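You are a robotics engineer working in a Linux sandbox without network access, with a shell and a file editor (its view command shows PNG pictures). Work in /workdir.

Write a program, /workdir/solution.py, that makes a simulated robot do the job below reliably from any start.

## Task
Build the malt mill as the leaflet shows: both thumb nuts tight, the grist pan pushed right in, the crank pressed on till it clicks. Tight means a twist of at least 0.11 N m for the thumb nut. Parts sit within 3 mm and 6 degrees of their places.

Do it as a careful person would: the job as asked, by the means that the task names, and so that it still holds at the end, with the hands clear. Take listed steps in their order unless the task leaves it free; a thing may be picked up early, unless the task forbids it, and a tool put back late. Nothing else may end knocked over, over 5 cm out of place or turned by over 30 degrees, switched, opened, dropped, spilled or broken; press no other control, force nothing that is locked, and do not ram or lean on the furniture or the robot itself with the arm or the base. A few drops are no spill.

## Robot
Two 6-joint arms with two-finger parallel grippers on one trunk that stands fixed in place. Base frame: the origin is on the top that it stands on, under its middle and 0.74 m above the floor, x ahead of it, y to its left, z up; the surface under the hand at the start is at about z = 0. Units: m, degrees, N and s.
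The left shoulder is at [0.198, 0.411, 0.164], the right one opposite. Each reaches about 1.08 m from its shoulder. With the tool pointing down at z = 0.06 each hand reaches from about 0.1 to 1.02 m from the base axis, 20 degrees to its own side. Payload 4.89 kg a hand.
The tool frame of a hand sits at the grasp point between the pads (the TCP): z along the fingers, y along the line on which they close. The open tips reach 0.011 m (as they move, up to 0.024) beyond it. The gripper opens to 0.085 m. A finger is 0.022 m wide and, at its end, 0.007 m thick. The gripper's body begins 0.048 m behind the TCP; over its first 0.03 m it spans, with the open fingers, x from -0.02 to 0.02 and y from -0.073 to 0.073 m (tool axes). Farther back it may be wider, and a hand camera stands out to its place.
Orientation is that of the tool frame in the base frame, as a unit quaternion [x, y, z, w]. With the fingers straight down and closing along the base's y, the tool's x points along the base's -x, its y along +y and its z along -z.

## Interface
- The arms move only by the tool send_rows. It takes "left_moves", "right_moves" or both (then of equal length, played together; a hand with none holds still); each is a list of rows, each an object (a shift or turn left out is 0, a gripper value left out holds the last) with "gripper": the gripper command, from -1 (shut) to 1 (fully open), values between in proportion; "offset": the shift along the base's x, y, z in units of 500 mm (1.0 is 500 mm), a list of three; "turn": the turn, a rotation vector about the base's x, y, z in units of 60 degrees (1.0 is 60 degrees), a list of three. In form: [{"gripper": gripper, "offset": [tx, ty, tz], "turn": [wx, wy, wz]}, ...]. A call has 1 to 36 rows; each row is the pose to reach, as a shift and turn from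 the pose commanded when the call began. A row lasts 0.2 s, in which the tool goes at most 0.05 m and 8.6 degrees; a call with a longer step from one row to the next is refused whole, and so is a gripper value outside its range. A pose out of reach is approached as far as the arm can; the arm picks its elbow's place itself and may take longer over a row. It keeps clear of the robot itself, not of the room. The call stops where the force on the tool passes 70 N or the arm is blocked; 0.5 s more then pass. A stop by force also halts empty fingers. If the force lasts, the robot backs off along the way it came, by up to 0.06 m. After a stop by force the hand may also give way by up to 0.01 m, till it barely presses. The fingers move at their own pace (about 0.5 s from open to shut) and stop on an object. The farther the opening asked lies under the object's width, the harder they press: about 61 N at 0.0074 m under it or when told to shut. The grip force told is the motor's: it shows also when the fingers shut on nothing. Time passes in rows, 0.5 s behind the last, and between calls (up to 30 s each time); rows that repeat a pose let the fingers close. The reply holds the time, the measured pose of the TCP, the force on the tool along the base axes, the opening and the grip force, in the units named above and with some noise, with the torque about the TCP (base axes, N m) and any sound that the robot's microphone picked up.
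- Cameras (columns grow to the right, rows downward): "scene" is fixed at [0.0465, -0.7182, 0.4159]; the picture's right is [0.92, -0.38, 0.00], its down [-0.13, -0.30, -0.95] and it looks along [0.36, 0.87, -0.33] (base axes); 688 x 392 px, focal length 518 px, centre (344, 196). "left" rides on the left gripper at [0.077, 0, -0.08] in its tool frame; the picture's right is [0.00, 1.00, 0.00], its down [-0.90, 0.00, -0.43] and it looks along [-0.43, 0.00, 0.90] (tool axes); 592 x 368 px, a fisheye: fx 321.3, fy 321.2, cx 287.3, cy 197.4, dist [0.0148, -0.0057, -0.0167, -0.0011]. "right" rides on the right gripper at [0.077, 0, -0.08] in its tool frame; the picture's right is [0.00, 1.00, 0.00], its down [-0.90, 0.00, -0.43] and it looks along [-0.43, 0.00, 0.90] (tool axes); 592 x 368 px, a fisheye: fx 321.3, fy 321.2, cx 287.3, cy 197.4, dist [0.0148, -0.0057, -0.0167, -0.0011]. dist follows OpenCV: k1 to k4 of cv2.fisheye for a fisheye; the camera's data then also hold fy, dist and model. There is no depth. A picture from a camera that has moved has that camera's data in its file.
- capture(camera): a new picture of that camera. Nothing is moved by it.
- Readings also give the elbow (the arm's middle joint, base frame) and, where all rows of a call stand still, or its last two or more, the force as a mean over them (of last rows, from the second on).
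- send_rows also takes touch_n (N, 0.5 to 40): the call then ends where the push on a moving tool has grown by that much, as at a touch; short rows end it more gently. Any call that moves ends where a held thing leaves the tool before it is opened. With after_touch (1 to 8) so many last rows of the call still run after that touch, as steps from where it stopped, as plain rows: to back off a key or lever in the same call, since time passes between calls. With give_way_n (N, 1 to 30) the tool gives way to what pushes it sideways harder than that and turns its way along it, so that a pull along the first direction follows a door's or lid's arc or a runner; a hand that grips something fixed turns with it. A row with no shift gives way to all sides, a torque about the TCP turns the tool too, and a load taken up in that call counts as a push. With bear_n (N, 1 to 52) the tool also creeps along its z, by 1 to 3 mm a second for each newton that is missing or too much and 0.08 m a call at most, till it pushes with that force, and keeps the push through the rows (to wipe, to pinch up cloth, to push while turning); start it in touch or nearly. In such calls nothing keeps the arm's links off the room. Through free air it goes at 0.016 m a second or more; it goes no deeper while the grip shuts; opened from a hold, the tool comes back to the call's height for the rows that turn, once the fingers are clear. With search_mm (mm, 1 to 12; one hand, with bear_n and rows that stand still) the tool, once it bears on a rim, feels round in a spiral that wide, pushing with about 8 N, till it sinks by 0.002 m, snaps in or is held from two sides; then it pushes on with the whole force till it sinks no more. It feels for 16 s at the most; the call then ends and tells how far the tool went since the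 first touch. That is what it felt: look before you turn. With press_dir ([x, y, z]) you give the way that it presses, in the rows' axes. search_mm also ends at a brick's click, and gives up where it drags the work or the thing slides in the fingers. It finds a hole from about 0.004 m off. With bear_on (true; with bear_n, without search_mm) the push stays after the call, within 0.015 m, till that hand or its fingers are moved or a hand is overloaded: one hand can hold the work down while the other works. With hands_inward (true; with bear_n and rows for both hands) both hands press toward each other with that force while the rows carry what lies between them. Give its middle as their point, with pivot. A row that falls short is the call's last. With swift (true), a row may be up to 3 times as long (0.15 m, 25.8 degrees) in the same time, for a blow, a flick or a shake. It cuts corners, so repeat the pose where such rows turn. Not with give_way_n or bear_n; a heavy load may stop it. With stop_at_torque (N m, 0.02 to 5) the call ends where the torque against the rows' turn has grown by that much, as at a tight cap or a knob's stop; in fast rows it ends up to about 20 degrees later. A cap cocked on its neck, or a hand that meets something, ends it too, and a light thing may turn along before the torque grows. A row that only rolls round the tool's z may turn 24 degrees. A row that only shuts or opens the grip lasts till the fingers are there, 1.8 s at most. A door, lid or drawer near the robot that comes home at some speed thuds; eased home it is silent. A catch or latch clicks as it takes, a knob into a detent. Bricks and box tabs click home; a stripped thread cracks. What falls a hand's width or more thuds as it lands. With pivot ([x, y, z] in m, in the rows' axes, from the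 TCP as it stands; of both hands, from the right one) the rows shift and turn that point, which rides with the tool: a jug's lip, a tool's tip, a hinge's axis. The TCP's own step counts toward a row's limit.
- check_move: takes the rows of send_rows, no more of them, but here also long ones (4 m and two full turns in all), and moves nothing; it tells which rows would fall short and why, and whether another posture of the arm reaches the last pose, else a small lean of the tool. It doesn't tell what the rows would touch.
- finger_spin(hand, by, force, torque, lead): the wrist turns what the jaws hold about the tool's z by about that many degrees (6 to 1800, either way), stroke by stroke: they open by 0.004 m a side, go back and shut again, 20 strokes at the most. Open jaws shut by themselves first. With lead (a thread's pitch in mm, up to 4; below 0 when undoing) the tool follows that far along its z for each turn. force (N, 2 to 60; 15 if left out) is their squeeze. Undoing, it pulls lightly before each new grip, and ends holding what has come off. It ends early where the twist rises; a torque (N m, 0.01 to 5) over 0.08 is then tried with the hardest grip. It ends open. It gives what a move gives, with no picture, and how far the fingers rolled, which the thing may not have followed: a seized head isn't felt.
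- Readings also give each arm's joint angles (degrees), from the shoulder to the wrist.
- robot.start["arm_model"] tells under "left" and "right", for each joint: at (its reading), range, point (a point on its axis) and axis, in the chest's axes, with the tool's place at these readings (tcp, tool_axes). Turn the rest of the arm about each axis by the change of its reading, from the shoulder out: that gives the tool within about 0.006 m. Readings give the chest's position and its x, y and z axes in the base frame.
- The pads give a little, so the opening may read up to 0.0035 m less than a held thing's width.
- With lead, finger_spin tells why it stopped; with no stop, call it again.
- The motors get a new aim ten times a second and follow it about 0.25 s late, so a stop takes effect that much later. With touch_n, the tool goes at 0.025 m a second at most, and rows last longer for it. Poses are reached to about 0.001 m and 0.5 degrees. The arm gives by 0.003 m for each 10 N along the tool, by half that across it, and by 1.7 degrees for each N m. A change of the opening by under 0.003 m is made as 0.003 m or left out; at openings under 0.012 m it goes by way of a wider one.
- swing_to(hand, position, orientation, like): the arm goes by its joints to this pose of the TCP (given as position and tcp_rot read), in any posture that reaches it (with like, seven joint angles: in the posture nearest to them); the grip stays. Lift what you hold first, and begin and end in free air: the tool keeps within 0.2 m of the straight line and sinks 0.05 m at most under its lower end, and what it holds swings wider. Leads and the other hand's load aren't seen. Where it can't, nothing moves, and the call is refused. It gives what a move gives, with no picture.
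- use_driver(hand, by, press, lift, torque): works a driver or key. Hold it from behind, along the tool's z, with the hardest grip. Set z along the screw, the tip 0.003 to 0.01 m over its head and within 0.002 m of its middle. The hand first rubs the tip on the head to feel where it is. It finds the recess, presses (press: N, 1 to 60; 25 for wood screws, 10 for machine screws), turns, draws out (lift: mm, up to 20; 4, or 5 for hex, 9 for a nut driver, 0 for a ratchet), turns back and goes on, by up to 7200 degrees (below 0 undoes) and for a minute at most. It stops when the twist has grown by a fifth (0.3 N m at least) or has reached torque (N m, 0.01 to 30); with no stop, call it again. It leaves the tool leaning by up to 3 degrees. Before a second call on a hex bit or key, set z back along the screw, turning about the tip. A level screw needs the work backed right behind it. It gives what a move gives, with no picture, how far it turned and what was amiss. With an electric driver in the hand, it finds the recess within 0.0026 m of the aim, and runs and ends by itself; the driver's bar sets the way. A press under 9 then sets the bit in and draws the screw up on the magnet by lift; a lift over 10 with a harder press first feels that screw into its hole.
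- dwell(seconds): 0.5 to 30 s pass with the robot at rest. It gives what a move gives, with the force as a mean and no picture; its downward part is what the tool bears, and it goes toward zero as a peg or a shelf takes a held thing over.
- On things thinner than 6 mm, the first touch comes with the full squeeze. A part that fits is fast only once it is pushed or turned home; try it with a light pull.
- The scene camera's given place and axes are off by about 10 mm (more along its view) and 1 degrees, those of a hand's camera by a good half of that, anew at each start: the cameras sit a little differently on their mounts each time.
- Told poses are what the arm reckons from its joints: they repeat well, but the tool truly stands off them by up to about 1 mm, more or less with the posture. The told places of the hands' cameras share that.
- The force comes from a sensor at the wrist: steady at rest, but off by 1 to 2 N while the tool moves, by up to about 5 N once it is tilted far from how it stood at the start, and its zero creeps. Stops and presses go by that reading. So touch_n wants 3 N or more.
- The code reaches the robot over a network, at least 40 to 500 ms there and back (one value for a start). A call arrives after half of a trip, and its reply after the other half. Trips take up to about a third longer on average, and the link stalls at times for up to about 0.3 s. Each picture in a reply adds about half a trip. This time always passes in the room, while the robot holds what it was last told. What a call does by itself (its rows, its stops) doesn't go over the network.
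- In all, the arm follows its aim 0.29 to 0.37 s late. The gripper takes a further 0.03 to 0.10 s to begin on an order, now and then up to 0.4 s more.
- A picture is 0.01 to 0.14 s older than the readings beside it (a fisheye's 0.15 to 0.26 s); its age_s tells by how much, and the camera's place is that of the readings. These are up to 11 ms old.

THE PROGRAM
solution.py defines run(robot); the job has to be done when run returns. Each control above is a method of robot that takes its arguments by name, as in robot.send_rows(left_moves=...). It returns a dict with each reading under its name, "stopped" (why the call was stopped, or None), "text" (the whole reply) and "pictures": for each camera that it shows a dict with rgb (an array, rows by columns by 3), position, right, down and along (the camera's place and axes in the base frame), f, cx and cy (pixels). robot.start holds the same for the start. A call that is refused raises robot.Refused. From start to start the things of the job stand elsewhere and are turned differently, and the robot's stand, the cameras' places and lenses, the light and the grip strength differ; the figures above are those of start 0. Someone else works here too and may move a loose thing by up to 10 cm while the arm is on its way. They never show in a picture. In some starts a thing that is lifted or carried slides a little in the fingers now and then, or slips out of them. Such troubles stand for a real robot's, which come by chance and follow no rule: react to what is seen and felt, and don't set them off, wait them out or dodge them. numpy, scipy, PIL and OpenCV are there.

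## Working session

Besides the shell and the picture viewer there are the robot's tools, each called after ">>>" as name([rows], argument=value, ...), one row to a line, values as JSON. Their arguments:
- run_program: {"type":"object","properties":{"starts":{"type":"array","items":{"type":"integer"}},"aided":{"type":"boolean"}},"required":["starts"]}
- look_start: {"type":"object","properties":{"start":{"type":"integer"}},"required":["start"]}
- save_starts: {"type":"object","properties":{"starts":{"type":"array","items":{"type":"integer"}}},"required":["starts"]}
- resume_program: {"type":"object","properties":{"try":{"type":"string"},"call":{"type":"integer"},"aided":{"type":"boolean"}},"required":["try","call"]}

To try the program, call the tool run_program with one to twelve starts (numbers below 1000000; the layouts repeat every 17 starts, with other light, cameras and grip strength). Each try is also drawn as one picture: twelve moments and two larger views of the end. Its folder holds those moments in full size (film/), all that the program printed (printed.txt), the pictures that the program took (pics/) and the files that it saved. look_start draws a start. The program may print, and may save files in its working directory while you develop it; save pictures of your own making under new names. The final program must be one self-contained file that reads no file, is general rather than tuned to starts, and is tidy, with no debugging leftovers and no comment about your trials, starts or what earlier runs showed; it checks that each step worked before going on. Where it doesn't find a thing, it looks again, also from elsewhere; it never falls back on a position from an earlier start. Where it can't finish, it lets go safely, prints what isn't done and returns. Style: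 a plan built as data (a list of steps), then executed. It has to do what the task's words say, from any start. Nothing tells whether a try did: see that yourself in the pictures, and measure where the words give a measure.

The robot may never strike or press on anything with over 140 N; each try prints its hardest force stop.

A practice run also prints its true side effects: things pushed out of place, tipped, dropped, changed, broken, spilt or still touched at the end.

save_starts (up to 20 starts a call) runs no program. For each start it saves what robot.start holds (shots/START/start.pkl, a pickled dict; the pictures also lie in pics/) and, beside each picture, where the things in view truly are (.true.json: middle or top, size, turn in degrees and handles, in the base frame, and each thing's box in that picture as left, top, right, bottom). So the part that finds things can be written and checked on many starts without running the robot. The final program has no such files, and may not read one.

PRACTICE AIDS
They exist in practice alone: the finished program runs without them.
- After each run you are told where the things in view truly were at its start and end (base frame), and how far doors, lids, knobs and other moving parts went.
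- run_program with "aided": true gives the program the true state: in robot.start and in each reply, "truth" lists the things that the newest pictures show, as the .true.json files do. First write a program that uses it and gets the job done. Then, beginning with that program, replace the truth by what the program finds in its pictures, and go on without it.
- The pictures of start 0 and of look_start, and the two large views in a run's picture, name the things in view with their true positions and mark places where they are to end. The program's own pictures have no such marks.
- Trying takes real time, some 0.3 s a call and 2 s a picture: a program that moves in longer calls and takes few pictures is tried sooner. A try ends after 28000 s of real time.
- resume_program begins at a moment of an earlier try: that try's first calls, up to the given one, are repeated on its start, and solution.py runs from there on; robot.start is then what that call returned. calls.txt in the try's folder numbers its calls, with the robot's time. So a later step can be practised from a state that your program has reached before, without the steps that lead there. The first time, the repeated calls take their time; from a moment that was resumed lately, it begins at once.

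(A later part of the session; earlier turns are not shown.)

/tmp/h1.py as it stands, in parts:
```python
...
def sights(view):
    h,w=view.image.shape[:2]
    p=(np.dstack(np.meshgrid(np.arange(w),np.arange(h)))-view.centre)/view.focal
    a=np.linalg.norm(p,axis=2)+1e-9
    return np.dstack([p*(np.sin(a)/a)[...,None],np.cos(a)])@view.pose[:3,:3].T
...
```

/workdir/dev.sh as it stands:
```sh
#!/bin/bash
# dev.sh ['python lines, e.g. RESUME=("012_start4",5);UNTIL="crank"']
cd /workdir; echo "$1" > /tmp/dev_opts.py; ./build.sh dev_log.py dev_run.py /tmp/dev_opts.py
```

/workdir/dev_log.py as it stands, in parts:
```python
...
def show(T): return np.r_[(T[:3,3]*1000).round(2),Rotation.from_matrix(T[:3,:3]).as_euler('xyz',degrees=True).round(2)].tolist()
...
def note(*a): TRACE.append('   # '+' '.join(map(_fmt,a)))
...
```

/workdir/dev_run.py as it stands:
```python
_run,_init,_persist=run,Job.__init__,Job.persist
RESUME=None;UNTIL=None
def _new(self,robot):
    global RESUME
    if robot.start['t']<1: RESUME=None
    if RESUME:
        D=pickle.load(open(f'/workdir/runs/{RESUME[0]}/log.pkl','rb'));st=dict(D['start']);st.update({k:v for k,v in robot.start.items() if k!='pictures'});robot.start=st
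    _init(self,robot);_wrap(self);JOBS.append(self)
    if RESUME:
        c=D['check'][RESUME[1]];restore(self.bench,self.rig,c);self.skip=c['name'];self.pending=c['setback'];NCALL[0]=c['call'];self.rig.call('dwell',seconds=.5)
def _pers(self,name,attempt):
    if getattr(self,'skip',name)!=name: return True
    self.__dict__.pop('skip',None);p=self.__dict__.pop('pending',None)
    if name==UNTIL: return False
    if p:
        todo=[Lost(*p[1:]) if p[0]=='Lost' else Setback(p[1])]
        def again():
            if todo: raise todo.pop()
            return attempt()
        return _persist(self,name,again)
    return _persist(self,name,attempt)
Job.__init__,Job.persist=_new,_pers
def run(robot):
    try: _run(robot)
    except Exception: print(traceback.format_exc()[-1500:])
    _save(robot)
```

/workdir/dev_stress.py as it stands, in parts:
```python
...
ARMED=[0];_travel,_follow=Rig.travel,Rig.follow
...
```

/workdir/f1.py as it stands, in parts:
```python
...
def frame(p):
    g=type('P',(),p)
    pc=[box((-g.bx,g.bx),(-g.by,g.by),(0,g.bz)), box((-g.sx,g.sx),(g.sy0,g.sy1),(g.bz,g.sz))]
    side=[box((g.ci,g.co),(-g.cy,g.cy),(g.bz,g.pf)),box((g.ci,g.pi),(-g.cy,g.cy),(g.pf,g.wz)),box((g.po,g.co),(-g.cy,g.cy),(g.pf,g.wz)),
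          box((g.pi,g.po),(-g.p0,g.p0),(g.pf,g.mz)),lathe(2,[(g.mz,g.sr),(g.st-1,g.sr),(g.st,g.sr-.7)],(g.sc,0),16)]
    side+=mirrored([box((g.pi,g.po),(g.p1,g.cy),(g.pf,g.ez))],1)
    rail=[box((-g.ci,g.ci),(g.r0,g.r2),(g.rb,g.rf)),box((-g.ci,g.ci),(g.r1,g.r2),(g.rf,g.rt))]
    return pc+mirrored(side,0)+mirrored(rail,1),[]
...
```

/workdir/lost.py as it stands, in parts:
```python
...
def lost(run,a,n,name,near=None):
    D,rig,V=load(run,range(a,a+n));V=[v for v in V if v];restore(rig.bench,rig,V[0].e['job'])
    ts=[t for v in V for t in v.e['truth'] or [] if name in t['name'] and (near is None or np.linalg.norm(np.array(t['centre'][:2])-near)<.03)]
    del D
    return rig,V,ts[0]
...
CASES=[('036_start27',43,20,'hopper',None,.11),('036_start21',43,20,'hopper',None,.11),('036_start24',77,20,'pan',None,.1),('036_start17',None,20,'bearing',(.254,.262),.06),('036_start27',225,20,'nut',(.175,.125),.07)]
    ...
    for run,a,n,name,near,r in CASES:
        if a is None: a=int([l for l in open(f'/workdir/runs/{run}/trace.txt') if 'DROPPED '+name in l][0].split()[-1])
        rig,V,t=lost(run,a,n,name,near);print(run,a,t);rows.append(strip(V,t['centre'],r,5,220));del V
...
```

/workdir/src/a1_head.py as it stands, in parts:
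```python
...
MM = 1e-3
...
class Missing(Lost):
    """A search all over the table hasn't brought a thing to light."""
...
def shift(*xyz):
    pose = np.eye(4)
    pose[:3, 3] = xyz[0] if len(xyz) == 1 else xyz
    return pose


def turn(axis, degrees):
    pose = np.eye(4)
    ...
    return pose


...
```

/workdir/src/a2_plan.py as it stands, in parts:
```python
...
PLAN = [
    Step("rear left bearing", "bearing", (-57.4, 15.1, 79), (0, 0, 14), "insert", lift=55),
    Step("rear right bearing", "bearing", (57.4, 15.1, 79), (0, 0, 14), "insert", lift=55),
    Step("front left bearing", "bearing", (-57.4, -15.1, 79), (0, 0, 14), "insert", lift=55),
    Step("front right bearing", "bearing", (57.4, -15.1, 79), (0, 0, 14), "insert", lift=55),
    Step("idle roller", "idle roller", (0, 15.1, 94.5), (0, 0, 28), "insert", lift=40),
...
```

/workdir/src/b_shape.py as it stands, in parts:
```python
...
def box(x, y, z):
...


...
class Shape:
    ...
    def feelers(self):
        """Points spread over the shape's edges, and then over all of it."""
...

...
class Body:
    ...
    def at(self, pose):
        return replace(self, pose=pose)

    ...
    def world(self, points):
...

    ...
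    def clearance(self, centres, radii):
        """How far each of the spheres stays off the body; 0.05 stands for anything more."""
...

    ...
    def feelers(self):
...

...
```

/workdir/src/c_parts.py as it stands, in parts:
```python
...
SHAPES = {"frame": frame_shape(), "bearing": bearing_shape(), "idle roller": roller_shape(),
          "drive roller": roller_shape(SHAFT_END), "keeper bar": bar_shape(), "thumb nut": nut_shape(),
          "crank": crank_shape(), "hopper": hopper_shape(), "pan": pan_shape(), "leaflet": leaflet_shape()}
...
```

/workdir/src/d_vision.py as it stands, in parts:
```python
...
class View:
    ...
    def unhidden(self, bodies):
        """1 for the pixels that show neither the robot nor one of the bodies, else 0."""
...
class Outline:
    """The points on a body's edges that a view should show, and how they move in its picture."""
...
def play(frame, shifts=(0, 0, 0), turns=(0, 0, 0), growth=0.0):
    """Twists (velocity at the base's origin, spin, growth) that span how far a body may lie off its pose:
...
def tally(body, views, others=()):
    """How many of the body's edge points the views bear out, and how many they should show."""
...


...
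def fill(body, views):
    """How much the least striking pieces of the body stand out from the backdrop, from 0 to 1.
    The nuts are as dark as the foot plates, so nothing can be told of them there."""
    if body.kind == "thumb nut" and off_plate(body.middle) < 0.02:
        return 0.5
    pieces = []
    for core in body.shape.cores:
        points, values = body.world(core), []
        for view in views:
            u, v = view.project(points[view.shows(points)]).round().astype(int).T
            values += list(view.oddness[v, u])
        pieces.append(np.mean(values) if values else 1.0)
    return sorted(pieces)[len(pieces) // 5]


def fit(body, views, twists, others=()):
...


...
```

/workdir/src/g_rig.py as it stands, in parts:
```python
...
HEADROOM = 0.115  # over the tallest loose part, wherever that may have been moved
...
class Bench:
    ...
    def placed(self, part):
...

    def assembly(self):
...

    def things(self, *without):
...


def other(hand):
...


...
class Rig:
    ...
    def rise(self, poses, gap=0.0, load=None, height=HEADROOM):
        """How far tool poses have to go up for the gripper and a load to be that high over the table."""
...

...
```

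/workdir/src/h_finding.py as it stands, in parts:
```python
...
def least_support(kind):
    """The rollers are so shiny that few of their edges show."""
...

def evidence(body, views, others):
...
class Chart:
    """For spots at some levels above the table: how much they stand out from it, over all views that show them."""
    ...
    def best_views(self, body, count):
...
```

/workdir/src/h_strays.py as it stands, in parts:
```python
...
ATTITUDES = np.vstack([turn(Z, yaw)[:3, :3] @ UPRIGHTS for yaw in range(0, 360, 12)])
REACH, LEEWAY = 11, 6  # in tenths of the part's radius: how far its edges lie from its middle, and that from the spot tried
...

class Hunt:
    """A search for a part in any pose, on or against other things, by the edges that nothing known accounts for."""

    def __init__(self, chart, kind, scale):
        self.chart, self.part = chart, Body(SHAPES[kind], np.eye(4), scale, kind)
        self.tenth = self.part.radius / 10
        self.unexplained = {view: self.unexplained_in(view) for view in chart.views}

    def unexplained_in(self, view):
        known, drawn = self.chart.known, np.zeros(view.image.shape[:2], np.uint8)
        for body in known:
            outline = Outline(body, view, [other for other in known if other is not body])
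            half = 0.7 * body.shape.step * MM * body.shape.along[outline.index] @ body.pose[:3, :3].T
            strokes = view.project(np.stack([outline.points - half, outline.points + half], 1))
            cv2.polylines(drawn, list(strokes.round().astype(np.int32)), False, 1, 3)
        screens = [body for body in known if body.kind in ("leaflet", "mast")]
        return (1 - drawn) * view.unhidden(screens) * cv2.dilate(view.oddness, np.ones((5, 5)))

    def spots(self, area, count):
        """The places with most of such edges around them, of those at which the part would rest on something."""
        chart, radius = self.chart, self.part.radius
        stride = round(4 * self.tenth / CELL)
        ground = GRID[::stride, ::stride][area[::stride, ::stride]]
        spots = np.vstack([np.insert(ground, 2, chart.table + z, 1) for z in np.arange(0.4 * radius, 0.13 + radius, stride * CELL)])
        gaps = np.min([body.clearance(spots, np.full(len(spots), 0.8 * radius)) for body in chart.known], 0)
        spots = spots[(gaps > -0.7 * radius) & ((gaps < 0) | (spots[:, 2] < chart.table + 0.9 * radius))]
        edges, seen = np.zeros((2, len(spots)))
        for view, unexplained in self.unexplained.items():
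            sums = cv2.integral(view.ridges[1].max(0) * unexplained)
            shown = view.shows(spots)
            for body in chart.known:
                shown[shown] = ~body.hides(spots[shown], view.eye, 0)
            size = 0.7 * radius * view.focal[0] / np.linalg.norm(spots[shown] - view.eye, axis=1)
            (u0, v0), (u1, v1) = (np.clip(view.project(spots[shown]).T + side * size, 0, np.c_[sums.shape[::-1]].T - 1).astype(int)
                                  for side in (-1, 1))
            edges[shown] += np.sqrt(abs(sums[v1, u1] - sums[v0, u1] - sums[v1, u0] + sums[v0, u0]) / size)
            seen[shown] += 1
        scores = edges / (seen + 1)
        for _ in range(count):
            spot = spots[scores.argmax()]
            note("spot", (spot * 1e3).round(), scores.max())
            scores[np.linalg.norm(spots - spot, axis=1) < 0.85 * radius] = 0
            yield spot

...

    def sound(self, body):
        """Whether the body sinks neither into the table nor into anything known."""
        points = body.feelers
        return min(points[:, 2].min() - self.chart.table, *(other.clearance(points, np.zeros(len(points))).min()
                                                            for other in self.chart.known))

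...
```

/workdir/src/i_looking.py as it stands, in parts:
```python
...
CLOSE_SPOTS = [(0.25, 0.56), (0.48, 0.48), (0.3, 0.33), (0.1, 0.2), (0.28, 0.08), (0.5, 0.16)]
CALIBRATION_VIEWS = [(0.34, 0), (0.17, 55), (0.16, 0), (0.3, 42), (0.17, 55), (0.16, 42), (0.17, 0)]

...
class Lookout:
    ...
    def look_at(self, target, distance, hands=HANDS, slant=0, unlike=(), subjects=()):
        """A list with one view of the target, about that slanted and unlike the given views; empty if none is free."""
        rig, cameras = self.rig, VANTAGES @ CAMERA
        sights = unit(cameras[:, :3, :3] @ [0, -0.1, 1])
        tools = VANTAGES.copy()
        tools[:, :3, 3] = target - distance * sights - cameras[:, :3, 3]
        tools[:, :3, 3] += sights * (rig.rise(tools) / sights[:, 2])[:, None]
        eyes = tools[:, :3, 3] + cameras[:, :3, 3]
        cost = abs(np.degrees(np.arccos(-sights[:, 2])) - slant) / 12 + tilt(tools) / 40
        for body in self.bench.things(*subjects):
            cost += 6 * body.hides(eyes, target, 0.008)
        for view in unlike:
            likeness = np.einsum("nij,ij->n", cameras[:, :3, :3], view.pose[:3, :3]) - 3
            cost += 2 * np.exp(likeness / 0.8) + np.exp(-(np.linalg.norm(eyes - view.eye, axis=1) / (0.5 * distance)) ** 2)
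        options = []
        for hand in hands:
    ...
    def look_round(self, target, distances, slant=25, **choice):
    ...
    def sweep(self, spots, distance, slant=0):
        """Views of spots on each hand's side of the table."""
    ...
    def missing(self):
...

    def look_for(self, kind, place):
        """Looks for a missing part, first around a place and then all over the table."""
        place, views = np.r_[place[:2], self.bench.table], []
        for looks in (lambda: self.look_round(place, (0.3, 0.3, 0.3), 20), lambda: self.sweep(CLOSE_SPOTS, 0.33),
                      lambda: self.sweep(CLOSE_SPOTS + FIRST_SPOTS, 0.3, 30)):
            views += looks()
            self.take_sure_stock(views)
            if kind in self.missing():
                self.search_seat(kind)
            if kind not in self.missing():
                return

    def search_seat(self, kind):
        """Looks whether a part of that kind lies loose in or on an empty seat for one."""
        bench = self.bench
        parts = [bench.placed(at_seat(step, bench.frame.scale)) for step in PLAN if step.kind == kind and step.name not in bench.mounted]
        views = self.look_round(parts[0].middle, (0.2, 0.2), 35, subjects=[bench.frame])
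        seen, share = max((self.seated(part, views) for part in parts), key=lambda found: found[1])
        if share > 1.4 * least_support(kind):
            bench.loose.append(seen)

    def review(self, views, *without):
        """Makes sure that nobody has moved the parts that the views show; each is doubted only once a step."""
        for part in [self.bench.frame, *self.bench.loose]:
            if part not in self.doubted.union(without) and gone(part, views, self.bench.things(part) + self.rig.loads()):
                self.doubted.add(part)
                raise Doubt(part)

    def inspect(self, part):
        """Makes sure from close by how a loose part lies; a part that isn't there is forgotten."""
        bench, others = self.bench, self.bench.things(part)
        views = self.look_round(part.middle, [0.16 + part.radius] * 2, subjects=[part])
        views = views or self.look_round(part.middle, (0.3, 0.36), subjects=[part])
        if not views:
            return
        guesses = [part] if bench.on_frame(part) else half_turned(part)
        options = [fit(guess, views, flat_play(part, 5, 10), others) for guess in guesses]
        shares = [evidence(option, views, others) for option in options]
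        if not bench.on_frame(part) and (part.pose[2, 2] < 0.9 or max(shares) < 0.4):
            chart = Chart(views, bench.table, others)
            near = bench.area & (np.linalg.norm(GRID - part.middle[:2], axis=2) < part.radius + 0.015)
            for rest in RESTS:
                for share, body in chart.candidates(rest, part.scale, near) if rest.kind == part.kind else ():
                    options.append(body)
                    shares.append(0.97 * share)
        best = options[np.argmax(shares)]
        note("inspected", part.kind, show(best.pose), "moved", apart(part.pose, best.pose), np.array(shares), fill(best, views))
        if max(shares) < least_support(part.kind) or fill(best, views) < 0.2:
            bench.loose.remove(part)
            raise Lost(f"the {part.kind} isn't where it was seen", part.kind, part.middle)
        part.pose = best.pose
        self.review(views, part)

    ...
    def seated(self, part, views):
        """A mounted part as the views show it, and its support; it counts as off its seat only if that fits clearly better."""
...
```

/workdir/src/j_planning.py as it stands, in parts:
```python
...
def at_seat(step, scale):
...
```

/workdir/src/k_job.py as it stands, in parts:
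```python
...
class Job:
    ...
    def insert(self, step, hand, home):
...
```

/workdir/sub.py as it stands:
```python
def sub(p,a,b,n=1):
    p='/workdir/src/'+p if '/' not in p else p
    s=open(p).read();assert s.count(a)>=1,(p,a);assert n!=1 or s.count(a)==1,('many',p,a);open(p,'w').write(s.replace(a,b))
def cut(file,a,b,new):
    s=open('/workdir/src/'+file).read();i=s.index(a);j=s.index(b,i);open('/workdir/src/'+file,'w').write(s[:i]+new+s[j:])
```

View /workdir/v/a.png

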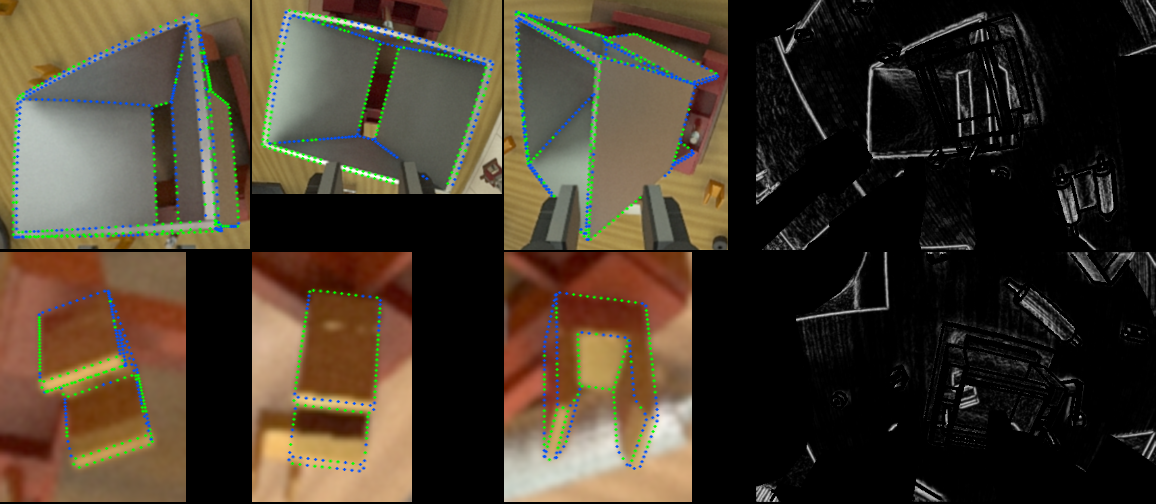

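```bash
cd /workdir && cat > e_.py <<'E'
from sub import sub,cut
sub('h_strays.py','''        screens = [body for body in known if body.kind in ("leaflet", "mast")]
        return (1 - drawn) * view.unhidden(screens) * cv2.dilate(view.oddness, np.ones((5, 5)))
''','''        plain = view.unhidden([body for body in known if body.kind in ("leaflet", "mast")])
        dull = view.unhidden([body for body in known if "roller" in body.kind])
        return (1 - drawn) * plain * (0.35 + 0.65 * dull) * cv2.dilate(view.oddness, np.ones((5, 5)))
''')
s=open('src/h_strays.py').read();i=s.index('    def sound(self')
open('src/h_strays.py','w').write(s[:i]+'''    def hovering(self, body):
        """How far a body stays off the table and all known things; below zero where it sinks into them."""
        points = body.world(body.shape.points)
        return min(points[:, 2].min() - self.chart.table,
                   *(other.clearance(points, np.zeros(len(points))).min() for other in self.chart.known))

    def near(self, spot):
        """The part as it lies around a spot, and how much speaks for that; None if it doesn't lie there."""
        part, known = self.part, self.chart.known
        views = self.chart.best_views(part.at(shift(spot - part.middle)), 5)

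        def merit(body):
            found, total = tally(body, views, known)
            return found - 0.7 * least_support(part.kind) * total

        moves = box(*[range(-LEEWAY, LEEWAY + 1)] * 3)
        moves = moves[np.linalg.norm(moves, axis=1) < LEEWAY] * self.tenth
        votes = sum((self.votes(view, spot, moves) for view in views), np.zeros((len(ATTITUDES), 1), np.float32))
        best, bodies = votes.max(1), []
        for _ in range(40):
            k = best.argmax()
            best[(ATTITUDES * ATTITUDES[k]).sum((1, 2)) > 2.87] = -np.inf
            pose = shift(spot + moves[votes[k].argmax()])
            pose[:3, :3] = ATTITUDES[k]
            bodies.append(part.at(pose @ shift(-part.middle)))
        for slack, count in ((1.3, 16), (0.6, 5), (0.3, 3), (0.2, 1)):
            bodies = [body for body in bodies if abs(self.hovering(body)) < 0.003 + 1.2 * slack * self.tenth][:count]
            bodies = sorted((fit(body, views, slack * play(shift(body.middle), [self.tenth / MM] * 3, [7] * 3), known)
                             for body in bodies), key=merit, reverse=True)
        for body in bodies:
            shown = sum(len(Outline(body, view, known).index) > 0.1 * len(part.shape.points) for view in views)
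            note("hunted", show(body.pose), evidence(body, views, known), merit(body), shown, self.hovering(body) * 1e3)
            if shown > 1 and evidence(body, views, known) > 1.15 * least_support(part.kind):
                return merit(body), body
        return None

    def find(self, spots):
        """A list with the part as it lies at the likeliest of the spots; empty if it lies at none."""
        found = sorted(filter(None, map(self.near, spots)), key=lambda option: -option[0])
        return [body for _, body in found[:1]]
''')
E
python3 e_.py; cat > hunt.py <<'E'
import sys;sys.path.insert(0,'/workdir')
from lost import *
import off
for c in map(int,sys.argv[1]):
    run,a,n,name,near,r=CASES[c];n=int(sys.argv[3]) if len(sys.argv)>3 else n
    if a is None: a=int([l for l in open(f'/workdir/runs/{run}/trace.txt') if 'DROPPED '+name in l][0].split()[-1])
    try: rig,V,t=lost(run,a,n,name,near)
    except IndexError: print('not in view');continue
    b=rig.bench;kind={'nut':'thumb nut'}.get(name,name)
    TRACE.clear();t0=time.time();ch=Chart(V,b.table,b.things());H=Hunt(ch,kind,b.frame.scale);F=H.find(H.spots(b.area,int(sys.argv[2])))
    print(run,a,len(V),t['centre'],t['tilt'],[(((f.middle-t['centre'])*1e3).round().tolist(),round(np.degrees(np.arccos(f.pose[2,2])))) for f in F],round(time.time()-t0))
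    print('\n'.join(l for l in TRACE if 'hunted' in l or c>2));del V,ch,H
E
python3 hunt.py 01234 6 2>&1 | sed 's/np.float64//g'; python3 hunt.py 0123 4 5 | grep -v '#'
```

```text
036_start27 43 20 [0.248, 0.254, 0.055] 75 [([-2.0, -0.0, 0.0], 75)] 21
   # hunted [235.23,205.17,41.54,73.9,-19.77,172.74] 0.509 459.691 5 -0.477
   # hunted [-36.53,-108.77,190.32,-100.44,-33.33,55.24] 0.228 24.935 2 3.309
   # hunted [246.71,178.69,100.32,-0.97,23.27,3.66] 0.091 -8.948 5 3.26
   # hunted [238.59,208.34,33.98,76.37,-6.18,164.05] 0.171 -3.19 5 -4.39
   # hunted [244.07,186.99,5.47,6.96,-0.39,168.87] 0.077 -110.523 5 -2.927
   # hunted [175.1,78.63,177.7,-109.23,-32.17,-0.5] 0.053 -90.078 5 -2.584
036_start21 43 20 [0.347, 0.003, 0.126] 57 [([12.0, 3.0, -9.0], 32)] 24
   # hunted [362.88,-20.73,72.71,12.85,-29.13,-106.11] 0.313 215.369 5 1.193
   # hunted [356.22,127.84,148.22,-14.72,73.53,-107.81] 0.034 -105.259 5 4.528
   # hunted [265.43,25.92,99.96,-78.55,-26.37,-105.66] 0.133 -41.274 5 -4.224
   # hunted [425.17,5.45,147.57,118.56,-28.08,-105.98] 0.181 12.006 5 -5.078
   # hunted [345.89,110.46,172.96,112.95,-19.94,-13.8] 0.047 -93.34 5 -5.592
036_start24 77 20 [0.259, 0.063, 0.022] 12 [([-0.0, -0.0, -0.0], 12)] 20
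   # hunted [245.6,69.55,4.78,12.27,-1.8,65.36] 0.451 461.86 5 -0.677
   # hunted [245.61,69.61,4.84,12.29,-1.84,65.38] 0.447 455.42 5 -0.572
   # hunted [248.36,38.84,75.79,147.87,66.4,-144.1] 0.157 50.995 5 0.06
   # hunted [245.6,69.51,4.85,-12.24,1.72,-114.61] 0.41 416.349 5 -0.668
   # hunted [250.55,57.3,1.82,1.5,11.75,-24.49] 0.077 35.769 5 -1.927
   # hunted [259.93,61.83,81.69,89.33,-78.34,-23.49] 0.163 35.956 5 -1.294
036_start17 149 20 [0.254, 0.262, 0.106] 0 [([-1.0, -0.0, -0.0], 0)] 14
   # spot [471.0, -30.0, 17.0] 47.738
   # spot [417.0, 393.0, 17.0] 45.815
   # hunted [431.69,388.86,18.13,-88.82,-27.34,50.16] 0.183 6.423 5 -1.194
   # spot [471.0, -48.0, 26.0] 45.423
   # hunted [464.76,-25.79,33.81,115.82,53.78,36.13] 0.163 10.57 4 3.147
   # spot [426.0, -30.0, 17.0] 44.67
   # hunted [420.67,-23.89,23.02,90.36,10.88,5.23] 0.203 28.701 4 0.807
   # spot [255.0, 267.0, 98.0] 44.284
   # hunted [253.43,261.8,89.07,0.27,0.01,20.5] 0.387 148.33 5 0.245
   # spot [426.0, -48.0, 17.0] 41.877
   # hunted [424.16,-56.63,38.55,-134.63,-24.78,4.72] 0.174 9.412 3 -2.629
036_start27 225 20 [0.175, 0.125, 0.023] 47 [] 16
   # spot [150.0, 318.0, 6.0] 38.88
   # hunted [147.26,332.42,10.8,166.85,-49.26,-71.38] 0.09 -14.648 5 -2.824
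   # spot [342.0, 444.0, 42.0] 38.492
   # hunted [340.05,444.33,31.32,-0.94,-47.19,-158.68] 0.137 -7.805 5 -0.977
   # spot [156.0, 330.0, 0.0] 38.478
   # spot [324.0, 420.0, 42.0] 37.911
   # hunted [330.8,422.23,46.98,-34.77,-60.12,4.48] 0.166 -1.103 5 2.76
   # spot [138.0, 318.0, 0.0] 37.689
   # spot [174.0, 108.0, 18.0] 37.388
   # hunted [172.9,111.33,16.69,37.5,51.41,149.5] 0.115 -19.418 5 -2.498
036_start27 43 5 [0.248, 0.254, 0.055] 75 [([-1.0, 0.0, -0.0], 75)] 12
036_start21 43 5 [0.347, 0.003, 0.126] 57 [([12.0, 4.0, -9.0], 31)] 12
036_start24 77 5 [0.259, 0.063, 0.022] 12 [([-0.0, -0.0, -0.0], 12)] 10
036_start17 149 5 [0.254, 0.262, 0.106] 0 [([-0.0, -0.0, -0.0], 0)] 7
```

```bash
cd /workdir && cat > e_.py <<'E'
from sub import sub,cut
sub('h_strays.py','''if "roller" in body.kind])''','''if body.kind in ("idle roller", "drive roller", "cradle")])''')
sub('h_strays.py','''    def spots(self, area, count):
        """The places with most of such edges around them, of those at which the part would rest on something."""''','''    def spots(self, area, place):
        """Of the spots at which the part would rest on something, those with most such edges, rather near a place."""''')
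sub('h_strays.py','''        scores = edges / (seen + 1)
        for _ in range(count):''','''        scores = edges / (seen + 1) * (1 + 0.4 * np.exp(-((spots - place)[:, :2] ** 2).sum(1) / 0.15 ** 2))
        for _ in range(4 if radius > 0.05 else 10):''')
sub('h_strays.py','''
        def merit(body):
            found, total = tally(body, views, known)
            return found - 0.7 * least_support(part.kind) * total

''','')
sub('h_strays.py','key=merit, reverse=True)','key=lambda body: -merit(body, views, known))')
sub('h_strays.py','merit(body), shown','merit(body, views, known), shown')
sub('h_strays.py','return merit(body), body','return merit(body, views, known), levelled(body)')
sub('h_strays.py','''class Hunt:''','''def merit(body, views, others):
    """How many more of the body's edge points the views bear out than chance would."""
    found, total = tally(body, views, others)
    return found - 0.7 * least_support(body.kind) * total


def levelled(body):
    """A round part turned about its axis till its y lies level; any other as it is."""
    axis = {"idle roller": X, "drive roller": X, "thumb nut": Z}.get(body.kind, 0 * X)
    return body.at(min((body.pose @ turn(axis, angle) for angle in range(0, 360, 2)), key=lambda pose: abs(pose[2, 1]) - pose[2, 2]))


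class Hunt:''')
sub('i_looking.py','CALIBRATION_VIEWS = ','''OUTER_SPOTS = [(-0.02, 0.17), (0.3, -0.03), (0.66, 0.1), (0.66, 0.42), (0.45, 0.7), (0.1, 0.66), (0.35, 0.35)]
CALIBRATION_VIEWS = ''')
sub('i_looking.py','''        tools[:, :3, 3] += sights * (rig.rise(tools) / sights[:, 2])[:, None]
''','''        rise = rig.rise(tools, height=max(HEADROOM, self.bench.unseen + 0.025))
        tools[:, :3, 3] += sights * (rise / sights[:, 2])[:, None]
''')
cut('i_looking.py','    def look_for(self','    def review(','''    def look_for(self, kind, place):
        """Looks for a missing part, first around a place and then all over the table.
        The hands keep so high that they would clear a large one even on top of the mill."""
        bench, radius = self.bench, SHAPES[kind].radius
        place, views = np.r_[place[:2], bench.table], []
        if radius > 0.05:
            bench.unseen = max(body.feelers[:, 2].max() for body in bench.assembly()) - bench.table + radius
        try:
            for looks in (lambda: self.look_round(place, (0.3, 0.3, 0.3), 20), lambda: self.sweep(CLOSE_SPOTS, 0.33),
                          lambda: self.sweep(OUTER_SPOTS, 0.3, 25)):
                views += looks()
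                for search_in in (self.take_sure_stock, partial(self.search_seat, kind), partial(self.hunt, kind, place)):
                    search_in(views)
                    if kind not in self.missing():
                        return
        finally:
            bench.unseen = 0.0

    def search_seat(self, kind, views):
        """Looks whether a part of that kind lies loose in or on an empty seat for one."""
        bench = self.bench
        parts = [bench.placed(at_seat(step, bench.frame.scale)) for step in PLAN if step.kind == kind and step.name not in bench.mounted]
        close = self.look_round(parts[0].middle, (0.2, 0.2), 35, subjects=[bench.frame])
        views += close
        seen, share = max((self.seated(part, close) for part in parts), key=lambda found: found[1])
        if share > 1.4 * least_support(kind):
            bench.loose.append(seen)

    def hunt(self, kind, place, views):
        """Looks for a part that leans or lies on something, and makes sure of it from close by."""
        bench = self.bench
        hunt = Hunt(Chart(views, bench.table, bench.things()), kind, bench.frame.scale)
        for part in hunt.find(hunt.spots(bench.area, place)):
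            views += self.look_round(part.middle, [0.17 + part.radius] * 2, 30, subjects=[part])
            bench.loose += Hunt(Chart(views, bench.table, bench.things()), kind, part.scale).find([part.middle])

''')
sub('i_looking.py','''        best = options[np.argmax(shares)]
''','''        best = options[np.argmax(shares)]
        if max(shares) < 1.3 * least_support(part.kind):
            views += self.look_at(part.middle, 0.18 + part.radius, slant=35, unlike=views, subjects=[part])
            for body in Hunt(Chart(views, bench.table, others), part.kind, part.scale).find([part.middle]):
                if merit(body, views, others) > 1.5 * merit(best, views, others) + 15:
                    best, shares = body, [evidence(body, views, others)]
''')
E
python3 e_.py; cat dev_stress.py; grep -h "# inspected" runs/037*/trace.txt | python3 -c "
import sys,re,collections,numpy as np
D=collections.defaultdict(list)
for l in sys.stdin:
    k=l.split('inspected ')[1].split(' [')[0];D[k].append(max(eval(re.findall(r'\[[^\[]*\]',l)[-1])))
for k,v in D.items(): print(k,np.sort([x for x in v if x>0.05]).round(2)[:12])"
```

```text
# drops parts on purpose on their way to the seat, and lets the job recover them (nothing is mounted)
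ARMED=[0];_travel,_follow=Rig.travel,Rig.follow
def _trav(self,hand,goal,gap=None,**o):
    if ARMED[0]==1 and self.held[hand]: ARMED[0]=2
    try: _travel(self,hand,goal,gap,**o)
    finally: ARMED[0]=min(ARMED[0],1)
def _foll(self,hand,poses,gap=None,**o):
    if ARMED[0]!=2: return _follow(self,hand,poses,gap,**o)
    ARMED[0]=0;poses=list(poses);k=int(RNG.uniform(*WHERE)*len(poses));a=max(0,k-8)
    if a: _follow(self,hand,poses[:a])
    tw=[between(self.tool(hand),p) for p in (poses+poses[-1:]*3)[a:k+3]]
    self.call('send_rows',**{hand+'_moves':[dict(offset=(t[:3]/.5).tolist(),turn=(np.degrees(t[3:])/60).tolist(),**(gripper_row(self.gap(hand)+.025) if a+i>=k else {})) for i,t in enumerate(tw)]})
    note('DROPPED',self.held[hand].kind,f'{k}/{len(poses)}','in frame',(apply(inv(self.bench.frame.pose),self.loads()[0].middle)*1e3).round(),'pic',len(LOG))
    raise Slip('dropped on purpose')
Rig.travel,Rig.follow=_trav,_foll
WHERE=(.05,1.);LIMIT=2700
def _run(robot):
    global RNG
    RNG=np.random.default_rng(int(time.time()*1000)%10**9);job=Job(robot)
    if not(job.persist('finding the parts',job.survey) and job.persist('making room round the frame',job.place_frame)): return
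    for n,kind in enumerate(STRESS):
        if time.time()-T0>LIMIT: break
        step=[s for s in PLAN if s.kind==kind][0];ARMED[0]=1;before=None;t=time.time()
        def attempt():
            nonlocal before
            if time.time()-T0>LIMIT+400: raise Missing('time',kind,np.zeros(3))
            twins=[] if before is None else [p for p in job.bench.loose if p.kind==kind and any(np.linalg.norm(p.middle-m)<.004 for m in before)]
            for p in twins: job.bench.loose.remove(p);job.bench.fixtures.append(p)
            try: tr=job.next_transfer(step)
            finally:
                for p in twins: job.bench.fixtures.remove(p);job.bench.loose.append(p)
            if tr.step and not ARMED[0]: return True
            if tr.step: before=[p.middle for p in job.bench.loose if p.kind==kind and p is not tr.part]
            keep=ARMED[0];ARMED[0]=keep*bool(tr.step)
            try: job.move(tr)
            finally:
                if not tr.step: ARMED[0]=keep
        import io,contextlib
        with contextlib.redirect_stdout(io.StringIO()) as f: ok=job.persist(f'{kind}{n}',attempt)
        print(kind,'OK' if ok else 'FAIL',len(f.getvalue().splitlines()),f'{time.time()-t:.0f}s',end='; ')
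bearing [0.36 0.38 0.4  0.4  0.41 0.43 0.43 0.43 0.44 0.45 0.46 0.47]
idle roller [0.27 0.3  0.34 0.39 0.4  0.41 0.43 0.44]
drive roller [0.23 0.29 0.29 0.31 0.33 0.37 0.38 0.4 ]
keeper bar [0.38 0.47 0.47 0.48 0.49 0.5  0.51 0.53 0.54 0.56 0.57 0.57]
thumb nut [0.39 0.5  0.51 0.52 0.59 0.59 0.6  0.6  0.62 0.63 0.63 0.63]
crank [0.34 0.35 0.35 0.35 0.36 0.36 0.36 0.36 0.36 0.36 0.36 0.36]
hopper [0.47 0.5  0.5  0.5  0.53 0.54 0.56 0.57 0.59 0.6  0.6 ]
pan [0.36 0.37 0.39 0.42 0.44 0.45 0.45 0.46 0.47 0.48 0.49 0.5 ]
```

```bash
cd /workdir && sed -n '1,15p' dev_stress.py > dev_drop.py && cat >> dev_drop.py <<'E'
WHERE=(.1,1.);LIMIT=3600
P={'bearing':.25,'idle roller':.4,'drive roller':.4,'keeper bar':.5,'thumb nut':.5,'crank':.9,'hopper':.9,'pan':.9}
RNG=np.random.default_rng(int(time.time()*1e6)%10**9);SEEN=set();_move=Job.move
def _mv(self,tr):
    if time.time()-T0>LIMIT: raise Missing('time','pan',np.zeros(3))
    ARMED[0]=int(bool(tr.step and tr.step.lift and tr.step.name not in SEEN and RNG.uniform()<P[tr.step.kind]))
    if tr.step: SEEN.add(tr.step.name)
    try: _move(self,tr)
    finally: ARMED[0]=0
Job.move=_mv
_run0=_run
def _run(robot):
    import io,contextlib,collections
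    with contextlib.redirect_stdout(io.StringIO()) as f: _run0(robot)
    L=f.getvalue().splitlines()
    print('drops:',[l.split(':')[0][:16] for l in L if 'on purpose' in l],dict(collections.Counter(l for l in L if 'on purpose' not in l)))
E
sed -n '1,3p;14,17p' dev_drop.py | cut -c1-100; ./dev.sh "$(cat dev_drop.py)"
```

```text
# drops parts on purpose on their way to the seat, and lets the job recover them (nothing is mounted
ARMED=[0];_travel,_follow=Rig.travel,Rig.follow
def _trav(self,hand,goal,gap=None,**o):
    raise Slip('dropped on purpose')
Rig.travel,Rig.follow=_trav,_foll
WHERE=(.1,1.);LIMIT=3600
P={'bearing':.25,'idle roller':.4,'drive roller':.4,'keeper bar':.5,'thumb nut':.5,'crank':.9,'hoppe
```

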